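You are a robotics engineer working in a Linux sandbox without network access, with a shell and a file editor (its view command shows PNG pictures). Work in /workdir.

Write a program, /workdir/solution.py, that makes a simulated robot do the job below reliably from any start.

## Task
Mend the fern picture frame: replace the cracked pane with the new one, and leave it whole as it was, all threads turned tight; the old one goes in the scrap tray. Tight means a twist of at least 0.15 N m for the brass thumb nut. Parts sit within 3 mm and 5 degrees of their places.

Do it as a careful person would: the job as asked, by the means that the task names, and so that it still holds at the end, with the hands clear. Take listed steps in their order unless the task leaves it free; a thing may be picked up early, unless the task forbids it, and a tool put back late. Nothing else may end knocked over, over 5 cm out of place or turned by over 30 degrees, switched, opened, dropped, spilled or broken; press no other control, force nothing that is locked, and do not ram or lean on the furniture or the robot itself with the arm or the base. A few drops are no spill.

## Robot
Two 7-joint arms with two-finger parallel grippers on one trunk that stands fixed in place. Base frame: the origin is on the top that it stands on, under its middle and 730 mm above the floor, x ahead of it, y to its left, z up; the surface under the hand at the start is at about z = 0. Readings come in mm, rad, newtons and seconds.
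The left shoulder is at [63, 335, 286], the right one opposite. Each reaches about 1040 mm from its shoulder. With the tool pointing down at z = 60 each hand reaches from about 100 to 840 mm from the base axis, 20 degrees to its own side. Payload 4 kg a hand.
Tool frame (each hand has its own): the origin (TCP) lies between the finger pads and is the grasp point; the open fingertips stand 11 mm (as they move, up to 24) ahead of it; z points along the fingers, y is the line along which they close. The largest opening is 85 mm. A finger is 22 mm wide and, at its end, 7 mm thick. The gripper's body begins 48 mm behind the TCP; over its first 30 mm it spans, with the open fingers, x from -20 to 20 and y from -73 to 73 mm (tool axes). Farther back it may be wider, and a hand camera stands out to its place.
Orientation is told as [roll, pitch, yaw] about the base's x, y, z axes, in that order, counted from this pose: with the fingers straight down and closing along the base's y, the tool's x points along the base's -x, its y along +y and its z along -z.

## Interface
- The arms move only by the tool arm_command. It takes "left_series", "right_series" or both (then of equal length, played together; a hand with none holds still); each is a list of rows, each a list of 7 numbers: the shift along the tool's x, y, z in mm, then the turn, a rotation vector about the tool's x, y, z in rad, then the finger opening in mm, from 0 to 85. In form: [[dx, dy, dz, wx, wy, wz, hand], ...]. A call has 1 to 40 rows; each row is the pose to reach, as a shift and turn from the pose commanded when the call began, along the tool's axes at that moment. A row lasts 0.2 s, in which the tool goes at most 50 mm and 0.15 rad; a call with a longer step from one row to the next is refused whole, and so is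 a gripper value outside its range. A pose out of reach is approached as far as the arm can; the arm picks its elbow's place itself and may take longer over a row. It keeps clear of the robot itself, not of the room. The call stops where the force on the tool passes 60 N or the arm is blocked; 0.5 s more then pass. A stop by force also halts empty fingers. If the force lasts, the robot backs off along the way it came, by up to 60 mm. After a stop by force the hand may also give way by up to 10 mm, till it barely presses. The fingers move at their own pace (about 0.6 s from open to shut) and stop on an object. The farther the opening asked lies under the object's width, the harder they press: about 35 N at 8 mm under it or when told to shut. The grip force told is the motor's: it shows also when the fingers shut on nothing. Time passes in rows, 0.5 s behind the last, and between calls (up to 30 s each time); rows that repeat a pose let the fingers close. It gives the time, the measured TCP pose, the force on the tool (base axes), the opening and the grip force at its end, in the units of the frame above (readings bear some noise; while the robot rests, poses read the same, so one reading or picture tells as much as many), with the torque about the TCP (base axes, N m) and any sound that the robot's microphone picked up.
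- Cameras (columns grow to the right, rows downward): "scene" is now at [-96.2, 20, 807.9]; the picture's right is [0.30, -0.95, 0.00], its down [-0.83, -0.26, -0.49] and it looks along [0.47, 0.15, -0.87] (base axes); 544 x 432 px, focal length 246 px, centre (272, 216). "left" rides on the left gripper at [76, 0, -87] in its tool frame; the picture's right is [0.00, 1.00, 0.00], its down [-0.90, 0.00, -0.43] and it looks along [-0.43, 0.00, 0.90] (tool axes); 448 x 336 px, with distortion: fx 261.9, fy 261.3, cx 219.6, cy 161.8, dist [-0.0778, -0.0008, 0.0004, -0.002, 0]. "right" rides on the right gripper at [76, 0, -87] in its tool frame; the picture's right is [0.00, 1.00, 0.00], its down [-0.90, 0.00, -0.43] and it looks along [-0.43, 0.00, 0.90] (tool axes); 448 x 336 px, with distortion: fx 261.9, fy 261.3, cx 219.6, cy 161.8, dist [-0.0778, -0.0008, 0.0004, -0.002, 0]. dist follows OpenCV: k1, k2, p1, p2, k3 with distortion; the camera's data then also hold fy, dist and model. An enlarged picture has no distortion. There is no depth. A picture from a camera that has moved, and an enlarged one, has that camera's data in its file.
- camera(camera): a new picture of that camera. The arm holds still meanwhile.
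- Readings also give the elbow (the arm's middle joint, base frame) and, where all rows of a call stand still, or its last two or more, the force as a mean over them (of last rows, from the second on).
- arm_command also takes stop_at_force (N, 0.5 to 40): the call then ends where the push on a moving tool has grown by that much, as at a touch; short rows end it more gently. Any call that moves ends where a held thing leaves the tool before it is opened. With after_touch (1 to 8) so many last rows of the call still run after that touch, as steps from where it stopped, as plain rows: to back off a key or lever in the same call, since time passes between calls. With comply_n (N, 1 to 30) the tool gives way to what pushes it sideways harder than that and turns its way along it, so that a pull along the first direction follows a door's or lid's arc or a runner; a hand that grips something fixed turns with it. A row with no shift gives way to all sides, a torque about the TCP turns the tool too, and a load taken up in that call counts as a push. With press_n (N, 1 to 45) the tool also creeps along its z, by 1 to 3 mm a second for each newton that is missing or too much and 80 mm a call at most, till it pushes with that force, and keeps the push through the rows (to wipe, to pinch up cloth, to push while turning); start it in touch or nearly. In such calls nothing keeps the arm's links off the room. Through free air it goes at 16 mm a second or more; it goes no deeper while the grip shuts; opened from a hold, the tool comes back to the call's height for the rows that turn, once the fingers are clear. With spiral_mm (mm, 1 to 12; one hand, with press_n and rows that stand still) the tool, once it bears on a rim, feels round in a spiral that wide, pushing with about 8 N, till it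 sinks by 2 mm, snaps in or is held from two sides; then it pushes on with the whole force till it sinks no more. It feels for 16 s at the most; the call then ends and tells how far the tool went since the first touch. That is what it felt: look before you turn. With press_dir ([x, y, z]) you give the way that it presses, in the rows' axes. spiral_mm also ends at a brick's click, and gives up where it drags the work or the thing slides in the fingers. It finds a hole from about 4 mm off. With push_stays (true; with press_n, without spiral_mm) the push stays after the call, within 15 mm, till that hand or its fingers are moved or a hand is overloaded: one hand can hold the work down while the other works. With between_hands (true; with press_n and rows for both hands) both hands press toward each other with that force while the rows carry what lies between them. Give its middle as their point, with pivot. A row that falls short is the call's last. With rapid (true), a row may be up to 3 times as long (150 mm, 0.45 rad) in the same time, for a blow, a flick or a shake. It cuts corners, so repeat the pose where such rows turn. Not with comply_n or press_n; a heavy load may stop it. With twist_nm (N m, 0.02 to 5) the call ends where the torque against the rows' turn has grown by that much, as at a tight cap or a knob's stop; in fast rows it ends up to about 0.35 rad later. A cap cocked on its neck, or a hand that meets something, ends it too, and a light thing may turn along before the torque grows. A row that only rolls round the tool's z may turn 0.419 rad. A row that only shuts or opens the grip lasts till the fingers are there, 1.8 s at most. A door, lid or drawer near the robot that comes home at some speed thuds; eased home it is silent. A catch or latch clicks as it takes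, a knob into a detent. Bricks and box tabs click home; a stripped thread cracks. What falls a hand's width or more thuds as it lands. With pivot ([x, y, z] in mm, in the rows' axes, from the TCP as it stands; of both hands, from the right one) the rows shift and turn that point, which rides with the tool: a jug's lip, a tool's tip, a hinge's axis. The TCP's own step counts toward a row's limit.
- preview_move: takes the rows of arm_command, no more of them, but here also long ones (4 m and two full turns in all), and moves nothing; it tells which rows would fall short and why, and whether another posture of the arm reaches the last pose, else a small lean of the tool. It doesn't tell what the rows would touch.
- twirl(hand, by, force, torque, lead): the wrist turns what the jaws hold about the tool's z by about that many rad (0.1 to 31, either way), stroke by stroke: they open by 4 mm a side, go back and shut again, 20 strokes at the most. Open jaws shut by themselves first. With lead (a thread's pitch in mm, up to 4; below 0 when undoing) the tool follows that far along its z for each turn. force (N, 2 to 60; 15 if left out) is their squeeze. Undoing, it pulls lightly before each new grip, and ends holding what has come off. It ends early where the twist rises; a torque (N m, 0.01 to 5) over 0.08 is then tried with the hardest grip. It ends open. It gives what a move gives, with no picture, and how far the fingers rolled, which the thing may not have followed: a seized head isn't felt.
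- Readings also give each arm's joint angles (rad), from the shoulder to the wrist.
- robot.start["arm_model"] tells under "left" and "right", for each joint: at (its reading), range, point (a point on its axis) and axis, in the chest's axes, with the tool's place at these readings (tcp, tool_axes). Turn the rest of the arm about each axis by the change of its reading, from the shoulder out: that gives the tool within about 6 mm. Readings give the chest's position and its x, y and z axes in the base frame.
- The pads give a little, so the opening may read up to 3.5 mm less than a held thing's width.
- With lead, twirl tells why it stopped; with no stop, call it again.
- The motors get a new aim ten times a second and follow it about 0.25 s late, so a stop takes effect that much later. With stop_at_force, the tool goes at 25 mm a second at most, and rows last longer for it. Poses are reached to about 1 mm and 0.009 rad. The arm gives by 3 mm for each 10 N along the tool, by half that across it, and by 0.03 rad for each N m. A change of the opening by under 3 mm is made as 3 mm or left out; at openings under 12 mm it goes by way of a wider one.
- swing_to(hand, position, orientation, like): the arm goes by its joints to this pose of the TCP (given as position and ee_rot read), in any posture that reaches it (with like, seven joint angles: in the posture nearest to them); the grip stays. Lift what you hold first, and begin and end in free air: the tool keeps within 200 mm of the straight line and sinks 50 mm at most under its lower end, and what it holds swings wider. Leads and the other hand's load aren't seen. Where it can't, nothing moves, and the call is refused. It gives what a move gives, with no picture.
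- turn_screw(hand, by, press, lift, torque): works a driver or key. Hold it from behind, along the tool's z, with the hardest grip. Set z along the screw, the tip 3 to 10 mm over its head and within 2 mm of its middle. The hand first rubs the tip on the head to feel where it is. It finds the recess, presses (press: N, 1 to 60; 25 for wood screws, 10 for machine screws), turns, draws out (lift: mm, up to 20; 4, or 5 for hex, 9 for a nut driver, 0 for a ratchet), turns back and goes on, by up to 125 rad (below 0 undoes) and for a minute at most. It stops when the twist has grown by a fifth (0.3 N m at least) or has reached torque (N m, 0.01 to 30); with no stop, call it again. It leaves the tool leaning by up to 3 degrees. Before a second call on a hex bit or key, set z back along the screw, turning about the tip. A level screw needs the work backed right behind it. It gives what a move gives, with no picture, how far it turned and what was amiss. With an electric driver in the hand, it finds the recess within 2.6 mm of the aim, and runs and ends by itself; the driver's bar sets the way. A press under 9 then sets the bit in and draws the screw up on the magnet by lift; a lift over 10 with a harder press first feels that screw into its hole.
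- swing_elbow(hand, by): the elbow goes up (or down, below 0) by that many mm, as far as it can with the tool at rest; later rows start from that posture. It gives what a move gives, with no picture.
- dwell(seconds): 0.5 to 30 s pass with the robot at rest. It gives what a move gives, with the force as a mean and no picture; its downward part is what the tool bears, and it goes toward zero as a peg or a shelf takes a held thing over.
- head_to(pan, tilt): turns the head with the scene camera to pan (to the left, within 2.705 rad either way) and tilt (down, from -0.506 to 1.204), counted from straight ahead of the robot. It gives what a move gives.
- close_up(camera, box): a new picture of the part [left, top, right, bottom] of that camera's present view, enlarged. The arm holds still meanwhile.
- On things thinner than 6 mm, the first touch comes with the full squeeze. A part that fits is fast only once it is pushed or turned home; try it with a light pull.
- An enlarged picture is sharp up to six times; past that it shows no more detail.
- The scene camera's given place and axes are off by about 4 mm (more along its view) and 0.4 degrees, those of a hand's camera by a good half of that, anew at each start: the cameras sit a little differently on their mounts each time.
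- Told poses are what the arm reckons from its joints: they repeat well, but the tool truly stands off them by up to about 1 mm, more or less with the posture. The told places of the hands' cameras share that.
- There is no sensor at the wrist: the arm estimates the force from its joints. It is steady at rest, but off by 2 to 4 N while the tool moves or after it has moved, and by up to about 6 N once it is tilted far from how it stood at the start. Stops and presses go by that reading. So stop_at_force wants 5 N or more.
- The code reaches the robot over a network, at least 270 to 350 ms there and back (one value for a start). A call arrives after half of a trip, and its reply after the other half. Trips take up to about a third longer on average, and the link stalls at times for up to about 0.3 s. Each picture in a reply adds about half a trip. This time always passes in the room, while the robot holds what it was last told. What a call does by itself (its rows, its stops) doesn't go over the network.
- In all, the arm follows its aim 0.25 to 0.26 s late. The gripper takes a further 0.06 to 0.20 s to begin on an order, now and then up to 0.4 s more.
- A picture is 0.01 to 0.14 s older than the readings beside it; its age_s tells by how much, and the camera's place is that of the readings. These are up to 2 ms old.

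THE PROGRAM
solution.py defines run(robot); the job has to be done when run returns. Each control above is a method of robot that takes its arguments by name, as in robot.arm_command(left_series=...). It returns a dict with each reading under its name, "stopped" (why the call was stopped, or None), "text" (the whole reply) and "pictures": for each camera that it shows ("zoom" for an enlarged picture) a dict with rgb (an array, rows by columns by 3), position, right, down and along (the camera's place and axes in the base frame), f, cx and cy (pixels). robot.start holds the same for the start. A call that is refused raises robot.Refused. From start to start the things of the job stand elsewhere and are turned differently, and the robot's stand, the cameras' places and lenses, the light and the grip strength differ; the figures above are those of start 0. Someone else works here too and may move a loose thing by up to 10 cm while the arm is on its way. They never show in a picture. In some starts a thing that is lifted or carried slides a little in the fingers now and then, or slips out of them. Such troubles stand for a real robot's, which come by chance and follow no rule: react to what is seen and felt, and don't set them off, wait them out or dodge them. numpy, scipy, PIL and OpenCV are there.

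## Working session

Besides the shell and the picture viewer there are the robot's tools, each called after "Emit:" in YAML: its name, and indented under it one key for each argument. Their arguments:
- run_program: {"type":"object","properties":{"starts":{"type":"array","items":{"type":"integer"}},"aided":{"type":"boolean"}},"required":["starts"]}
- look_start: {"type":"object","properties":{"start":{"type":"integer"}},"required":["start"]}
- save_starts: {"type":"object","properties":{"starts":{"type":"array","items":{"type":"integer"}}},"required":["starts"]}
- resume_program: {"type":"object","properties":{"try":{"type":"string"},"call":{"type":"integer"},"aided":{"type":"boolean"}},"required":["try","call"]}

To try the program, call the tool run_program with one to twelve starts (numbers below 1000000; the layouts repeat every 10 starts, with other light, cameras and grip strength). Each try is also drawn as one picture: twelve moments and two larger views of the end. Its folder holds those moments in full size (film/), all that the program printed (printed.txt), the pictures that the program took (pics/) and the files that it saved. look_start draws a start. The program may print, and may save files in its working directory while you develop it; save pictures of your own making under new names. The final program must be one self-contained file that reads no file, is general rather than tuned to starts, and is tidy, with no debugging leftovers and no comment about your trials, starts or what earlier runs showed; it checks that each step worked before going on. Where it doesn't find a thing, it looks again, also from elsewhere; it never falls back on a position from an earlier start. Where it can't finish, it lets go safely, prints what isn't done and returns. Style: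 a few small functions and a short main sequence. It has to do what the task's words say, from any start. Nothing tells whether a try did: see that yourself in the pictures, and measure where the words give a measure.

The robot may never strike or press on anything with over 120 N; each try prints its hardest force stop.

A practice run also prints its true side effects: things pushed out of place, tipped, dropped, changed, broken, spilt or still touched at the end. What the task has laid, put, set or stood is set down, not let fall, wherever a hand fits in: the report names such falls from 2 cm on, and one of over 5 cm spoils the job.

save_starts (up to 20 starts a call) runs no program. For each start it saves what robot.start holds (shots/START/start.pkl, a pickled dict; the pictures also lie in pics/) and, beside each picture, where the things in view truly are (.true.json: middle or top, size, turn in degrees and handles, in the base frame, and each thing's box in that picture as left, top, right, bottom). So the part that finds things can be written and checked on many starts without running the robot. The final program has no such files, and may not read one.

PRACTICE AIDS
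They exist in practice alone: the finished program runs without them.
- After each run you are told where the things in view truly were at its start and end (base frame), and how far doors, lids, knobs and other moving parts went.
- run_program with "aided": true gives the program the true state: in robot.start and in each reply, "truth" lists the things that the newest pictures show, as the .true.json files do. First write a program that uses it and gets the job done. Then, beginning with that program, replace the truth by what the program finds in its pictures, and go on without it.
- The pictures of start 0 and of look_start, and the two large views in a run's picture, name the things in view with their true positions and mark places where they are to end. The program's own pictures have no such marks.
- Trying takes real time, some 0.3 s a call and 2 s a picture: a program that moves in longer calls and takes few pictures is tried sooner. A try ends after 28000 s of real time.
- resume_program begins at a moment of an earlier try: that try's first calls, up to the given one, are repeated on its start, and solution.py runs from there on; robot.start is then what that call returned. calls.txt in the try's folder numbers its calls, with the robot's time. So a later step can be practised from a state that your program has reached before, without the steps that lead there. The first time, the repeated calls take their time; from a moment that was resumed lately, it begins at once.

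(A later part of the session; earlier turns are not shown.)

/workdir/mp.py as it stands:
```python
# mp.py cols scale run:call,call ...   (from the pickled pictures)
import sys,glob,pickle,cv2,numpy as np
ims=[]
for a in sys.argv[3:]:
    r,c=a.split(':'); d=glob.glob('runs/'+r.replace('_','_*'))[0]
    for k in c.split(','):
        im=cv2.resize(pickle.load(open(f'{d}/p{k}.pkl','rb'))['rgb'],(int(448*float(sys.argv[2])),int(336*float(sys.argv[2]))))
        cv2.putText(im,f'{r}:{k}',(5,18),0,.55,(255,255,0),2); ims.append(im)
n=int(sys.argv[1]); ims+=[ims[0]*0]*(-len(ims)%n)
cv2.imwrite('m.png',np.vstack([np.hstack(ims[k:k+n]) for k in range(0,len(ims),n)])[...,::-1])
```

```bash
cd /workdir && J=1 ./lq 020_76 418 440 260 | cut -c1-250; python mp.py 4 0.8 020_71:247 020_74:194,207,210 020_78:146,154,157,160 2>&1 | tail -1;  ./lq 020_78 144 165 140 | grep -v "^ T"
```

```text
418 r 27 sf=12 t 1193.9 [368.8,-40.5,26.5] [-0.3,0.1,2.2] [-0.12,-0.05,0.14] 35.6 0.1 [0.8 0.7 0. 1.9 0. 0.5 2. ] 
419 r 1 t 1195.1 [368.9,-40.5,26.8] [-0.2,0.0,2.4] [-0.07,-0.04,0.13] 22.8 30.3 [0.8 0.7 0. 1.9 0. 0.5 2. ] 
420 r 7 t 1197.3 [369.5,-40.1,160.2] [0.9,0.4,0.6] [-0.2,0.26,-0.05] 22.8 29.9 [ 0.7 0.4 -0. 1.8 0. 0.9 2. ] 
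 T nut [370. -39. 141.] -138.0 0
421 r 18 t 1201.7 [320.2,24.9,159.6] [0.2,-0.5,1.6] [-0.02,0.01,0.0] 22.4 29.7 [ 1.2 0.5 0.4 1.8 -0.2 0.9 0.2] 
 T nut [320. 26. 141.] 125.0 0
422 r 21 t 1206.7 [148.5,90.8,191.1] [1.1,0.0,1.1] [-0.05,0.14,-0.09] 22.4 29.9 [ 1.2 0.4 -0.2 1.7 0.1 1. 1.9] 
 T nut [148. 92. 169.] -94.0 0
 > fit 0.97 [228.87 16.15 71.45 0. 0. 101.13]
 > recognise [228.87 16.15 0. 0. 0. 101.13]
424 r 2 t 1208.5 [149.8,90.5,125.4] [-0.6,-1.0,1.4] [0.02,-0.06,0.02] 22.4 29.8 [ 1.2 0.5 -0.2 1.8 0.1 0.8 1.9] 
 T nut [150. 91. 103.] -94.0 0
 T nut [ 309. -108. 8.] -22.0 0
425 r 8 sf=9 t 1211.2 [149.5,90.5,119.0] [-0.6,0.4,1.6] [-0.13,-0.1,0.08] 22.4 30.2 [ 1.2 0.5 -0.2 1.8 0.2 0.8 1.9] stopped in row 8 (right hand): the force on the tool changed by as much as was asked
 T fern picture [228. 17. 46.] -79.0 0
 T nut [149. 91. 96.] -93.0 0
 T nut [249. 172. 8.] 41.0 0
426 r 3 press_n=8 spiral_mm=3 t 1218.8 [147.9,86.2,118.4] [1.3,0.4,1.0] [-0.19,0.28,0.06] 22.4 29.7 [ 1.2 0.5 -0.2 1.9 0.2 0.8 1.9] stopped in row 3 (right hand): it sank and bears again, or is held from two sides
 T new pane [229. 14. 69.] -77.0 0
 T oak rim [229. 14. 77.] -77.0 0
 T nut [147. 87. 96.] -94.0 0
427 r 11 t 1223.2 [147.4,86.4,118.2] [-2.3,-1.7,1.8] [-0.19,-0.02,0.05] 22.4 30.1 [ 2.1 0.7 1.1 1.9 -0.8 1. -1.3] 
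428 r 3 t 1224.7 [148.7,85.7,120.9] [1.5,-1.0,-6.0] [-0.12,0.1,0.03] 22.4 29.5 [ 2.1 0.7 1.1 1.9 -0.8 1. -1.3] 
429 r 1 t 1225.7 [147.8,86.4,118.2] [-1.1,0.6,2.0] [-0.2,0.13,0.14] 22.4 29.6 [ 2.1 0.7 1.1 1.9 -0.8 1. -1.3] 
 > thread_holds True
430 r 1 t 1227.0 [148.5,85.7,117.9] [0.2,0.7,1.1] [-0.25,0.05,0.11] 34.0 0.0 [ 2.1 0.7 1.1 1.9 -0.8 1. -1.3] 
431 r 1 t 1228.1 [148.5,85.8,115.4] [0.3,0.8,1.3] [-0.27,0.08,0.17] 34.0 0.1 [ 2.1 0.7 1.1 1.9 -0.8 1. -1.3] 
 > start_thread True
432 r 11 t 1231.5 [149.1,85.9,114.5] [1.4,1.0,1.9] [-0.23,0.23,-0.01] 34.0 0.1 [ 0.6 1. -1.3 1.9 1. 1.2 0.5] 
433 twirl r 0 by=15 force=25 torque=0.25 lead=1.0 t 1292.5 [147.7,85.8,113.0] [-0.3,0.3,2.5] [-0.12,-0.08,0.05] 34.4 0.1 [ 1.3 0.5 -0.1 1.9 0. 0.7 -1.1] ['fingers rolled: 14.992', 'strokes: 6']
 T nut [148. 87. 93.] -101.0 0
434 r 11 t 1295.5 [148.3,86.1,113.5] [0.9,1.0,2.7] [-0.24,0.16,-0.05] 34.4 0.0 [ 0.8 0.6 -0.8 1.9 0.6 0.8 0.9] 
435 twirl r 0 by=15 force=25 torque=0.25 lead=1.0 t 1358.5 [147.6,85.7,112.8] [1.8,-0.4,1.3] [-0.04,0.26,0.04] 34.0 0.1 [ 1.3 0.5 -0.1 1.9 0. 0.7 -1. ] ['fingers rolled: 14.992', 'strokes: 6']
436 r 11 t 1361.5 [147.8,86.5,112.8] [0.3,0.2,0.4] [-0.08,0.03,0.01] 34.0 0.1 [ 0.8 0.6 -0.7 1.9 0.6 0.8 0.9] 
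437 twirl r 0 by=8 force=25 torque=0.25 lead=1.0 t 1380.6 [148.9,85.3,112.6] [0.8,0.7,0.6] [-0.16,0.17,-0.05] 34.0 0.1 [ 1.5 0.5 0.2 1.9 -0.2 0.7 -1.8] the twist at the wrist rose to the torque asked for ['fingers rolled: 4.346', 'strokes: 3', 'stopp
 T nut [148. 87. 90.] -107.0 0
438 r 11 t 1384.2 [149.1,86.3,113.2] [-0.4,-1.7,1.5] [0.09,-0.12,-0.02] 34.0 0.1 [ 0.6 0.9 -1.3 1.9 1. 1.1 0.5] 
439 twirl r 0 by=4 force=25 torque=0.25 lead=1.0 t 1404.3 [148.0,87.5,112.4] [0.0,0.0,0.3] [-0.18,0.08,0.05] 34.4 0.0 [ 1.5 0.5 0.3 1.9 -0.2 0.7 -2.6] ['fingers rolled: 3.997', 'strokes: 3']
440 arm_command REFUSED row 2 steps farther than a row can; nothing moved
=== RAISED put_on_nut Refused('row 2 steps farther than a row can; nothing moved')
Refused: row 2 steps farther than a row can; nothing moved
FileNotFoundError: [Errno 2] No such file or directory: 'runs/020_start78/p146.pkl'
144 l 1 t 421.9 [320.4,354.4,160.4] [0.9,0.6,-1.4] [0.03,0.32,0.07] 11.5 0.0 
=== DROP take_off_nut [ 320.4 354.4 160.4 -179.89 -0.11 33.61]
=== FAILED take_off_nut 1
=== step take_off_nut 1
145 l 5 t 424.3 [320.3,354.3,160.2] [-0.2,0.1,-0.6] [-0.07,0.06,-0.14] 85.3 0.0 
146 l 19 t 428.9 [320.2,354.2,160.4] [0.3,0.9,-0.6] [-0.2,0.21,0.05] 85.3 0.1 
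 > loose_nuts []
148 l 22 t 434.6 [320.4,358.1,280.3] [-0.6,0.8,0.6] [-0.23,-0.1,0.06] 85.3 0.0 
149 l 4 t 436.1 [398.8,361.8,400.2] [-1.1,0.9,-0.1] [-0.22,-0.25,-0.04] 85.3 0.1 
150 swing l 0 t 443.2 [59.8,669.5,399.7] [1.7,2.3,0.7] [-0.19,0.27,0.1] 85.3 0.0 
151 camera scene
 > loose_nuts [array([368.25, 393.42, 0. ])]
153 swing l 0 t 449.1 [392.9,398.5,399.8] [-0.9,3.1,0.9] [-0.63,0.11,-0.03] 85.3 0.1 
154 l 7 t 451.2 [367.8,392.9,159.6] [-0.1,0.8,-0.1] [-0.13,0.16,0.03] 85.3 0.1 
 > loose_nuts []
156 l 4 t 453.3 [341.9,412.8,280.4] [-0.1,1.3,-0.9] [-0.26,-0.03,-0.04] 85.3 0.0 
 > loose_nuts []
158 l 4 t 456.1 [342.9,270.9,280.0] [0.9,2.4,0.4] [-0.52,0.18,0.06] 85.3 0.1 
 > loose_nuts [array([322.83, 352.62, 83. ]), array([306.47, 544.33, 0. ]), array([365.27, 578.1 , 0. ]), array([212.03, 723.15, 0. ])]
160 l 3 t 458.7 [322.1,353.1,199.3] [-0.3,1.9,-0.2] [-0.23,-0.01,0.06] 85.3 0.0 
 > loose_nuts []
162 l 11 t 463.0 [306.3,543.4,159.6] [-0.3,1.0,-1.3] [-0.25,0.11,0.18] 85.3 0.1 
 > loose_nuts []
164 l 9 t 466.8 [320.1,483.9,220.1] [-0.3,2.0,0.0] [-0.22,0.07,-0.03] 85.3 0.1 
165 l 4 t 468.4 [216.8,421.9,280.4] [0.4,2.6,-0.8] [-0.23,0.11,-0.02] 85.3 0.0 
```

```bash
cd /workdir && python mp.py 3 1 020_71:247 020_74:194,207 020_78:147,161 020_75:$(grep -B1 "> search 0.78" runs/020_start75/log.txt | grep -v search | head -1 >/dev/null; grep -E "close_up|> search 0.78" runs/020_start75/log.txt | grep -B1 "search 0.78" | head -1 | cut -d' ' -f1)
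```

```text
(no output)
```

View /workdir/m.png

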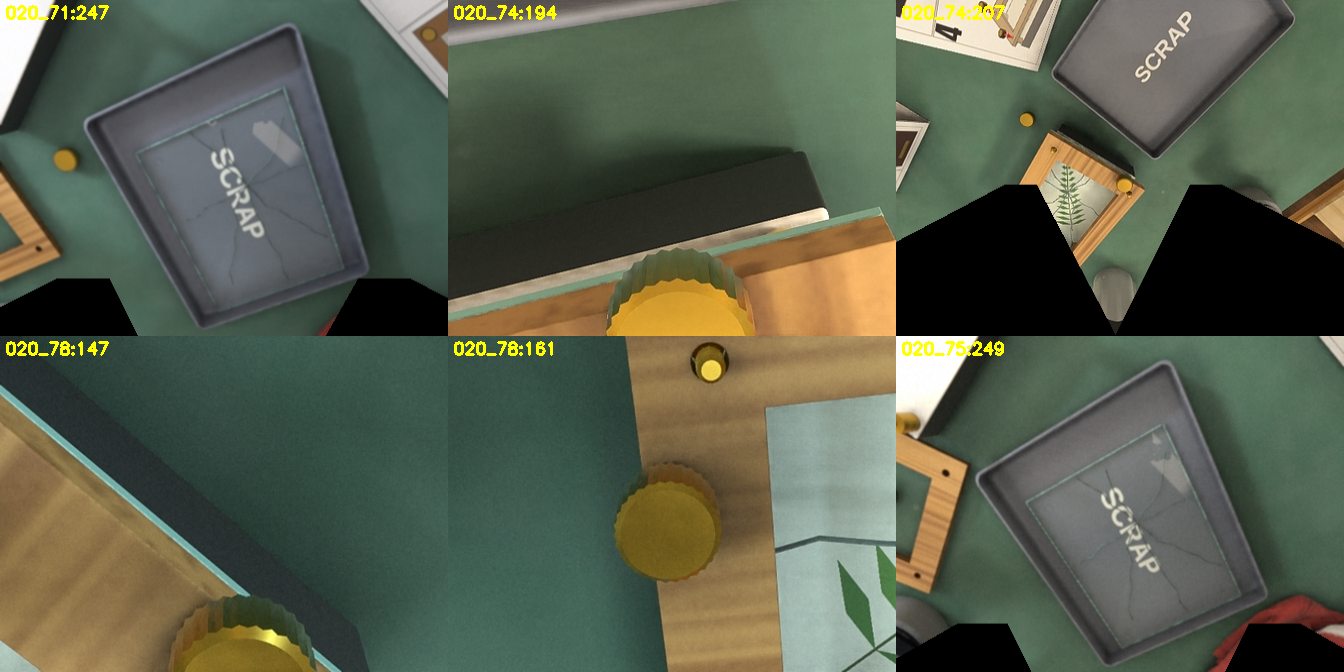

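```bash
cd /workdir && ./lq 020_72 345 410 150 | grep -v "^ T nut\|swing\|> spot" | head -90; grep "^218 " runs/020_start74/log.txt | cut -c100-400
```

```text
345 r 1 t 976.0 [149.4,44.2,101.4] [0.8,-2.0,-0.8] [0.14,0.11,0.22] 18.5 0.1 
=== DROP lay_rim_aside [ 149.4 44.2 101.4 -179.89 0. 87.58]
346 r 3 t 977.4 [149.1,44.2,161.6] [1.6,-0.2,-0.7] [0.06,0.27,-0.12] 18.5 0.0 
347 r 2 t 979.1 [185.8,42.6,192.2] [0.5,-0.4,-0.3] [-0.09,-0.07,-0.08] 85.2 0.1 
 > fit 0.54 [243.21 40.03 28.08 0. 0. 178.71]
 > fit 0.63 [243.13 40.06 28.2 0. 0. 178.64]
 > fit 1.0 [240.86 38.74 24.45 7.65 7.38 179. ]
 > fallen_rim 1.0 [240.85 38.74 24.44 7.67 7.39 179. ]
 > recognise [240.86 38.74 24.45 7.65 7.38 179. ]
=== FAILED lay_rim_aside
=== step lay_rim_aside
349 r 6 t 984.2 [320.4,40.0,171.4] [1.4,-0.1,-1.8] [0.03,0.25,0.12] 85.2 0.1 
350 r 7 t 986.6 [295.0,37.3,152.1] [0.4,-1.9,-0.8] [0.19,0.11,0.16] 85.2 0.2 
 > fit 1.0 [240.98 38.46 24.24 7.64 7.39 178.91]
 > recognise [240.98 38.46 24.24 7.64 7.39 178.91]
352 r 1 t 988.6 [295.1,37.3,152.0] [0.6,-1.9,-0.7] [0.21,0.12,0.15] 44.5 0.1 
353 r 20 sf=12 t 993.5 [328.4,39.9,62.2] [1.0,0.7,-1.9] [-0.25,0.16,0.1] 44.5 0.1 
354 r 1 t 994.7 [328.3,40.2,62.6] [1.3,0.8,-1.9] [-0.2,0.19,0.07] 27.9 28.9 
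355 r 8 sf=15 t 997.1 [328.8,40.5,92.4] [1.5,-0.8,-1.8] [0.07,0.08,0.05] 27.9 28.9 
 T oak rim [241. 40. 61.] -1.0 11
356 r 4 t 998.8 [328.0,39.9,161.4] [1.4,-0.2,-2.4] [-0.01,0.19,-0.01] 27.9 29.1 
 T oak rim [241. 39. 129.] -1.0 11
357 r 9 t 1001.4 [332.9,37.8,52.6] [0.3,-3.1,19.6] [0.2,0.32,0.25] 28.3 30.2 
 T oak rim [242. 42. 40.] -2.0 4
358 r 4 t 1003.0 [333.6,37.6,36.8] [2.1,-1.5,18.4] [0.05,0.36,0.02] 29.6 31.3 
 T oak rim [245. 37. 51.] 0.0 18
359 r 1 t 1005.1 [333.3,37.0,36.7] [1.0,-1.4,-0.7] [0.09,0.26,0.08] 44.5 0.0 
 T oak rim [244. 37. 31.] 0.0 11
360 r 7 t 1007.3 [331.3,35.6,161.3] [0.4,-1.2,-1.0] [0.14,0.19,-0.05] 44.5 0.1 
361 r 2 t 1008.5 [294.3,37.3,120.6] [0.3,-0.2,-1.2] [0.06,0.04,0.16] 85.2 0.1 
 > fit 0.41 [246.88 37.61 18.79 0. 0. 179.62]
 > fit 0.41 [246.88 37.61 18.72 0. 0. 179.61]
 > fit 1.0 [244.05 36.68 24.94 7.85 7.81 179.71]
 > fallen_rim 1.0 [244.05 36.67 24.94 7.85 7.81 179.71]
 > recognise [244.05 36.68 24.94 7.85 7.81 179.71]
=== FAILED lay_rim_aside
=== step lay_rim_aside
363 r 2 t 1012.9 [295.2,37.1,160.8] [0.6,-0.7,-0.7] [-0.03,0.17,0.16] 85.2 0.0 
364 r 2 t 1014.1 [298.6,36.1,153.7] [0.3,0.4,-0.8] [0.03,0.01,0.2] 85.2 0.1 
 > fit 1.0 [243.9 36.55 25.05 7.85 7.81 179.71]
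 > recognise [243.9 36.55 25.05 7.85 7.81 179.71]
366 r 1 t 1016.1 [298.6,36.2,153.6] [0.5,0.4,-0.9] [0.04,0.03,0.22] 43.9 0.0 
367 r 20 sf=12 t 1021.1 [330.3,39.4,64.0] [1.3,-1.0,-0.5] [-0.06,0.33,0.1] 43.9 0.1 
368 r 1 t 1022.5 [330.3,39.6,64.4] [0.7,-1.5,0.6] [0.11,0.16,0.06] 27.9 29.9 
369 r 8 sf=15 t 1025.0 [331.0,39.4,93.4] [1.1,-2.2,-4.2] [0.43,0.04,-0.03] 27.9 30.0 
 T oak rim [244. 37. 60.] 0.0 11
370 r 4 t 1026.6 [331.3,39.0,160.8] [1.3,-0.3,-3.4] [-0.03,0.2,-0.05] 27.9 30.0 
 T oak rim [245. 36. 122.] 0.0 13
371 r 9 t 1029.3 [333.1,38.4,52.7] [-0.5,-2.0,21.1] [0.02,0.2,0.12] 28.3 30.5 
 T oak rim [242. 43. 40.] -3.0 5
372 r 4 t 1030.9 [333.8,38.0,37.8] [1.2,-2.0,20.3] [0.2,0.4,0.1] 29.6 32.1 
 T oak rim [245. 38. 51.] 0.0 18
373 r 1 t 1033.0 [333.6,37.2,37.3] [1.0,-1.3,-0.7] [0.15,0.23,0.16] 44.5 0.2 
 T oak rim [244. 37. 31.] 0.0 11
374 r 7 t 1035.2 [330.8,35.7,161.3] [1.0,-1.1,-2.1] [0.27,0.34,-0.01] 44.5 0.0 
375 r 2 t 1037.0 [294.8,36.9,120.5] [1.5,-0.7,0.1] [0.18,0.15,0.16] 85.2 0.1 
 > fit 0.41 [247.29 37.31 19. 0. 0. 179.95]
 > fit 0.42 [247.3 37.33 18.87 0. 0. 179.88]
 > fit 1.0 [ 244.64 36.35 24.96 7.96 7.77 -179.91]
 > fallen_rim 1.0 [ 244.64 36.35 24.96 7.96 7.78 -179.91]
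 > recognise [ 244.64 36.35 24.96 7.96 7.77 -179.91]
=== FAILED lay_rim_aside
=== step lay_rim_aside
377 r 2 t 1041.4 [294.4,37.3,161.1] [0.5,-0.2,-2.4] [0.03,0.23,0.12] 85.2 0.1 
378 r 2 t 1042.7 [299.1,36.1,153.0] [0.5,-0.3,-0.3] [-0.16,0.2,0.01] 85.2 0.0 
 > fit 1.0 [ 244.58 36.32 25.11 7.96 7.77 -179.91]
 > recognise [ 244.58 36.32 25.11 7.96 7.77 -179.91]
380 r 1 t 1045.2 [298.9,36.1,152.7] [0.6,-0.3,-0.4] [-0.17,0.21,0.03] 44.5 0.1 
381 r 20 sf=12 t 1050.0 [331.0,39.3,63.6] [-0.5,-0.9,-1.0] [0.11,-0.11,0.16] 44.5 0.2 
382 r 1 t 1051.4 [330.9,39.6,64.0] [-0.4,-0.6,-1.4] [0.17,-0.14,0.23] 27.9 31.3 
383 r 8 sf=15 t 1053.8 [331.5,40.0,93.6] [0.2,-0.3,-4.1] [-0.15,-0.31,0.02] 27.9 31.3 
 T oak rim [244. 37. 61.] 0.0 11
384 r 4 t 1055.5 [331.4,39.4,161.0] [-0.2,0.1,-2.9] [-0.02,-0.15,0.09] 27.9 30.9 
 T oak rim [244. 37. 128.] 0.0 11
385 r 3 t 1056.9 [331.8,35.2,161.1] [-0.1,-0.6,-3.5] [-0.02,-0.04,0.13] 27.9 31.0 
 T oak rim [241. 40. 140.] -3.0 0
386 r 1 t 1058.2 [331.3,35.1,160.9] [0.2,-1.1,-2.1] [0.09,-0.01,0.06] 36.4 0.0 ['heard: thud']
 T oak rim [233. 52. 30.] -4.0 10
387 r 1 t 1059.6 [331.3,35.1,160.6] [0.1,-1.1,-2.1] [0.07,0.0,0.06] 18.5 0.2 
=== DROP lay_rim_aside [ 331.3 35.1 160.6 -179.89 -0.11 87.52]
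388 r 2 t 1061.3 [295.3,35.6,191.5] [0.4,-1.7,-2.6] [0.23,0.11,0.16] 84.8 0.0 
 > fit 0.48 [232.83 50.64 30.22 0. 0. 176.24]
 > fit 0.48 [234.96 50.9 20.09 0. 0. 176.28]
 > fit 0.4 [232.62 50.34 41.29 14.15 2.24 176.13]
 > fallen_rim 1.0 [234.12 50.4 23.8 7.38 7.62 176. ]
 > recognise [234.12 50.4 23.8 7.38 7.62 176. ]
=== FAILED lay_rim_aside
=== step lay_rim_aside
390 r 2 t 1065.7 [288.2,46.1,151.6] [2.2,-1.2,-0.6] [0.25,0.39,0.3] 84.8 0.0 
 > fit 0.99 [234.02 50.16 23.5 7.38 7.61 176.02]
  2.5  0.   0.8 -0.1]  ['left hand out of reach, approached as far as the arm can: row 5 (row 5: joint 4 at its end (1 is at the shoulder); short by 16.0 mm and 0.017 rad)']
```

```bash
cd /workdir && ls && ls dev runs | head -150 && wc -l src/* && cat src/a_base.py src/b_vision.py
```

```text
dev
lg
lq
m.png
mc.py
mont.py
mp.py
pics
runs
shots
solution.py
src
start0
tab.py
dev:
build.py
dbg.py
e1.py
e10.py
e11.py
e12.py
e13.py
e14.py
e15.py
e16.py
e17.py
e2.py
e3.py
e4.py
ed.py
lay.py
lib0.py
m1.py
m2.py
m3.py
m4.py
m5.py
m6.py
m7.py
names.py
p1.py
p2.py
p3.py
p4.py
p5.py
room.py
src_v1
src_v2
src_v3
src_v4
t1.py
t10.py
t11.py
t12.py
t2.py
t20.py
t21.py
t22.py
t23.py
t24.py
t25.py
t26.py
t27.py
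t28.py
t29.py
t3.py
t30.py
t31.py
t32.py
t33.py
t34.py
t35.py
t4.py
t5.py
t6.py
t7.py
t8.py
t9.py
tools.py

runs:
002_start5
003_start0
004_start0
005_start0
006_start0
007_start10
007_start11
007_start12
007_start13
007_start14
007_start15
007_start16
007_start17
007_start18
007_start19
008_start10
008_start11
008_start14
008_start17
009_start10
009_start14
009_start17
010_start10
010_start14
010_start17
011_start14
012_start14
013_start20
013_start21
013_start22
013_start23
013_start24
013_start25
013_start26
013_start27
013_start28
013_start29
014_start23
015_start20
015_start27
015_start28
015_start30
015_start31
015_start32
015_start33
015_start34
015_start35
015_start36
015_start37
015_start39
016_start28
016_start30
016_start31
016_start32
016_start33
016_start34
016_start35
016_start36
016_start37
016_start39
017_start40
017_start41
017_start42
017_start43
017_start44
017_start45
017_start46
017_start47
017_start48
017_start49
018_start50
018_start51
018_start52
018_start53
018_start54
018_start55
018_start56
018_start57
018_start58
018_start59
019_start60
019_start61
019_start62
  111 src/a_base.py
  155 src/b_vision.py
  221 src/c_arm.py
  274 src/d_plan.py
  173 src/e_find.py
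  392 src/f_steps.py
 1326 total
"""Replace the cracked pane of a stand-off picture frame.

Lengths are in mm and angles in rad. Poses are 4 x 4 matrices in the base frame. A thing's pose
lies under its middle, with x along its long side and z up.
"""
from collections import namedtuple
from contextlib import contextmanager, suppress
from itertools import chain, product

import cv2
import numpy as np
from numpy.linalg import inv, norm
from scipy import ndimage
from scipy.spatial.transform import Rotation


class Unfinished(Exception):
    """A step could not be done."""


class Dropped(Unfinished):
    """A thing has slipped out of the fingers."""


def best(options):
    """Of tuples that begin with a score, the one with the highest."""
    return max(options, key=lambda option: option[0])


# ---------------------------------------------------------------- poses

def shift(x=0.0, y=0.0, z=0.0):
    pose = np.eye(4)
    pose[:3, 3] = x, y, z
    return pose


def turn(axis, angle):
    i, j = {"x": (1, 2), "y": (2, 0), "z": (0, 1)}[axis]
    pose = np.eye(4)
    pose[i, i] = pose[j, j] = np.cos(angle)
    pose[j, i], pose[i, j] = np.sin(angle), -np.sin(angle)
    return pose


def as_step(pose):
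    """Shift and rotation vector of a pose."""
    return np.r_[pose[:3, 3], Rotation.from_matrix(pose[:3, :3]).as_rotvec()]


def from_step(step):
    pose = shift(*step[:3])
    pose[:3, :3] = Rotation.from_rotvec(step[3:]).as_matrix()
    return pose


def line(start, end, count):
    """Evenly spaced poses after start, up to end."""
    step = as_step(inv(start) @ end)
    return [start @ from_step(step * k / count) for k in range(1, count + 1)]


def carry(pose, points):
    return np.asarray(points, float) @ pose[:3, :3].T + pose[:3, 3]


def yaw_of(pose):
    return np.arctan2(pose[1, 0], pose[0, 0])


def flat(x, y, yaw, z=0.0):
    return shift(x, y, z) @ turn("z", yaw)


def on_mat(pose):
    return flat(*pose[:2, 3], yaw_of(pose))


def raised(pose, by):
    return shift(z=by) @ pose


def at_height(pose, z):
    return raised(pose, z - pose[2, 3])


def apart(a, b):
    """Distance of two poses, seen from above."""
    return norm(a[:2, 3] - b[:2, 3])


def tilt_between(a, b):
    """The angle between two poses' z axes, in degrees."""
    return np.degrees(np.arccos(np.clip(a[:3, 2] @ b[:3, 2], -1, 1)))


def corners(half_x, half_y, z=0.0):
    return np.array([(i * half_x, j * half_y, z) for i, j in ((1, 1), (1, -1), (-1, -1), (-1, 1))])


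# ---------------------------------------------------------------- the parts

# Half length, half width and height. "glass" is the frame without its rim, "base" without its pane too.
SIZES = {"frame": (105, 80, 83), "glass": (105, 80, 71), "base": (98, 73, 42), "stud": (5, 5, 91),
         "pane": (105, 80, 68), "tray": (130, 105, 30), "rim": (105, 80, 12), "nut": (12, 12, 15)}
WINDOW = (77, 52)  # the rim's opening
STUDS = corners(88, 63)
TRAY_FLOOR, BLOCK_TOP, PANE_SEAT, RIM_SEAT, NUT_SEAT, STUD_TIP = 4, 64, 67, 71, 83, 91
HOLLOWS = {"rim": (*WINDOW, 0), "frame": (*WINDOW, RIM_SEAT), "tray": (124, 99, TRAY_FLOOR)}  # half size, floor
PITCH, TURNS = 1.0, 6  # of the nuts' thread
DOWN = turn("x", np.pi)  # fingers down, the camera toward the pose's x


# ---------------------------------------------------------------- seeing

def project(picture, points):
    rays = np.asarray(points, float) - picture["position"]
    scale = picture["f"] / np.maximum(rays @ picture["along"], 1.0)
    return np.stack([picture["cx"] + scale * (rays @ picture["right"]),
                     picture["cy"] + scale * (rays @ picture["down"])], -1)


def colours(picture, points):
    """The colours (0 to 1) at a grid of points; black outside the picture."""
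    pixels = (project(picture, points) - 0.5).astype(np.float32)
    return cv2.remap(picture["rgb"].astype(np.float32) / 255, pixels, None, cv2.INTER_LINEAR)


def black_out(picture, points):
    """Hide the convex shape that these points span."""
    hull = cv2.convexHull(project(picture, points).astype(np.int32))
    picture["rgb"] = cv2.fillConvexPoly(picture["rgb"].copy(), hull, 0)


def white_balanced(picture):
    """The picture without its colour cast, its palest fifth being taken for grey."""
    rgb = picture["rgb"].astype(float)
    white = rgb[rgb.min(-1) >= np.percentile(rgb.min(-1), 80)].mean(0)
    return dict(picture, rgb=np.clip(rgb * white.mean() / white, 0, 255).astype(np.uint8))


def materials(rgb):
    hue, saturation, value = cv2.split(cv2.cvtColor(rgb, cv2.COLOR_RGB2HSV))
    mat = (hue > 90) & (hue < 175) & (saturation > 0.13)
    return {"mat": mat,
            "oak": (hue > 22) & (hue < 50) & (saturation > 0.33) & (value > 0.3),
            "brass": (hue > 35) & (hue < 65) & (saturation * hue > 25),
            "glare": rgb[..., :2].min(-1) > 0.93,
            "warm": (rgb[..., 0] > 0.95 * rgb[..., 1]) & (value > 0.2),
            "felt": ((hue < 14) | (hue > 340)) & (saturation > 0.25),
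            "paper": (saturation < 0.25) & (value > 0.7),
            "grey": ~mat & (saturation < 0.22) & (value > 0.08) & (value < 0.7)}


def grid(x_range, y_range, z, cell):
    x, y = np.meshgrid(np.arange(*x_range, cell), np.arange(*y_range, cell), indexing="ij")
    return np.stack([x, y, np.full(x.shape, z)], -1).astype(float)


def spot(picture, material, z, outer, inner=(0, 0), spill=1, cell=4):
    """Rough pose of a rectangle (or ring) of a material with mat around it, and how well it fits."""
    points = grid((-100, 660), (-600, 900), z, cell)
    seen = materials(colours(picture, points))
    inside, around = seen[material].astype(np.float32), seen["mat"].astype(np.float32)
    patch = grid((-48 * cell, 49 * cell), (-48 * cell, 49 * cell), 0, cell)
    fits = []
    for yaw in np.radians(np.arange(0, 180, 3)):
        local = np.abs(carry(turn("z", -yaw), patch)[..., :2])
        beyond = (local - outer).max(-1)
        body = (beyond < 0) & ((local - inner).max(-1) >= 0)
        border = (beyond < 20) & ~body
        score = (cv2.filter2D(inside, -1, body / body.sum() - spill * border / border.sum())
                 + 0.3 * cv2.filter2D(around, -1, border / border.sum()))
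        fits.append((score.max(), flat(*points.reshape(-1, 3)[score.argmax(), :2], yaw)))
    return max(fits, key=lambda fit: fit[0])


def outline(half_x, half_y, z, trim):
    """Points along a rectangle, trim short of its corners, each with its outward normal."""
    return np.array(
        [(t, s * half_y, z, 0, s, 0) for s in (1, -1) for t in np.arange(trim - half_x, half_x - trim, 3)]
        + [(s * half_x, t, z, s, 0, 0) for s in (1, -1) for t in np.arange(trim - half_y, half_y - trim, 3)],
        float)


def fading(level):
    return -5 * ndimage.gaussian_filter1d(level, 2, order=1)


def ridge(level):
    return -25 * ndimage.gaussian_filter1d(level - level.mean(), 2, order=2)


# Per thing: its edges, the depth of the wall under them, and what marks an edge in a row of colours.
RIM_EDGES = (np.vstack([outline(105, 80, 12, 28), outline(*WINDOW, 12, 8) * (1, 1, 1, -1, -1, 1)]), 12,
             lambda rgb: fading(rgb @ (2, -1, -1)))
TRAY_EDGES = (outline(130, 105, 30, 25), 30, lambda rgb: fading(rgb @ (2, -4, 2) / (rgb.sum(-1) + 0.1)))
PAPER_EDGES = (outline(98, 73, 41.6, 22), 0, lambda rgb: fading(rgb[..., 2]))
PANE_EDGES = (outline(104.6, 79.6, 3.8, 6), 0, lambda rgb: ridge(rgb.mean(-1)))

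IN_PLANE, LEVEL, ANY_WAY = (0, 1, 5), (0, 1, 2, 5), range(6)  # the axes along which a fit may move a pose


def edge_offsets(picture, model, pose, width):
    """How far each edge point lies off its edge in the picture, how clear that is, and whether in view."""
    edges, wall, response = model
    points, normals = edges[:, None, :3], edges[:, None, 3:]
    facing = np.sum((carry(inv(pose), picture["position"]) - points) * normals, -1, keepdims=True) > 0
    across = points + np.linspace(-width, width, 41)[:, None] * normals
    strength, visible = 0, True
    for level in (across, across - facing * (0, 0, wall)):
        rgb = np.mean([colours(picture, carry(pose, level + t * np.cross(normals, (0, 0, 1))))
                       for t in (-1, 0, 1)], 0)
        strength = strength + ndimage.zoom(response(rgb), (1, 5)) / 2
        visible = visible & (rgb.sum(-1).min(1) > 0)
    return np.linspace(-width, width, strength.shape[1])[strength.argmax(1)], strength.max(1), visible


def fit(picture, model, pose, reach=12.0, free=LEVEL):
    """Move a pose along its free axes till the model's edges lie on the picture's: (share that do, pose)."""
    points, normals, free = model[0][:, :3], model[0][:, 3:], list(free)
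    pixel = max(norm(pose[:3, 3] - picture["position"]) / picture["f"], 0.4)
    for width in np.maximum((reach, reach / 2, 0, 0), 6 * pixel):
        found, strength, visible = edge_offsets(picture, model, pose, width)
        clear = visible & (strength > 0.07)
        planes = np.cross(np.cross(normals, (0, 0, 1)), points - carry(inv(pose), picture["position"]))
        planes /= np.sum(planes * normals, 1)[:, None]
        slopes = np.hstack([planes, np.cross(points, planes) / 100])[:, free]
        step, miss = np.zeros(6), found
        for scale in np.geomspace(width, width / 8, 10):
            weighted = slopes.T * clear / (1 + (miss / scale) ** 2) ** 2
            step[free] = np.linalg.solve(weighted @ slopes + 1e-3 * np.eye(len(free)), weighted @ found)
            miss = found - slopes @ step[free]
        pose = pose @ from_step(step / (1, 1, 1, 100, 100, 100))
    return np.sum(clear & (np.abs(miss) < 1.2 * pixel)) / max(visible.sum(), len(points) / 4), pose


def search(picture, model, pose, spread, free):
    """The best fit from starting poses that lie up to spread to each side of this one."""
    offsets = np.arange(-spread, spread + 1, 10)
    _, pose = best(fit(picture, model, pose @ shift(x, y), 7, free) for x, y in product(offsets, offsets))
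    return fit(picture, model, pose, 4, free)


def nuts_seen(picture, around, reach):
    """The feet of the nuts that stand at a point's height within reach of it."""
    cell = min(reach / 150, 1.0)
    points = grid((-reach, reach), (-reach, reach), 0, cell) + around
    seen = materials(colours(picture, points + (0, 0, 14.5)))
    radius = norm(grid((-16, 16.01), (-16, 16.01), 0, cell), axis=-1)
    disc, ring = radius < 11.8, (radius > 11.8) & (radius < 16)
    score = np.max([cv2.filter2D(seen[material].astype(np.float32), -1, disc / disc.sum() - ring / ring.sum())
                    for material in ("brass", "glare", "warm")], axis=0)
    labels, count = ndimage.label(score > 0.5)
    return [points[labels == label].mean(0) for label in range(1, count + 1)]


def nut_attitude(picture, foot):
    """By how many quarter turns a nut has toppled, and the yaw of its ribs. It shows its top, its ribs or its hole."""
    patch = grid((-7, 7.01), (-7, 7.01), 14.5, 0.25)
    light, middle = colours(picture, patch + foot)[..., :2].sum(-1) + 1e-3, norm(patch[..., :2], axis=-1) < 6
    slopes = [ndimage.gaussian_filter(light / light.mean(), 1.2, order)[middle] for order in ((1, 0), (0, 1))]
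    (along, across), axes = np.linalg.eigh(np.cov(slopes))
    if across < 3.6e-4:
        return 0, None
    return (1, np.arctan2(axes[1, 0], axes[0, 0])) if across > 2 * along else (2, None)
```

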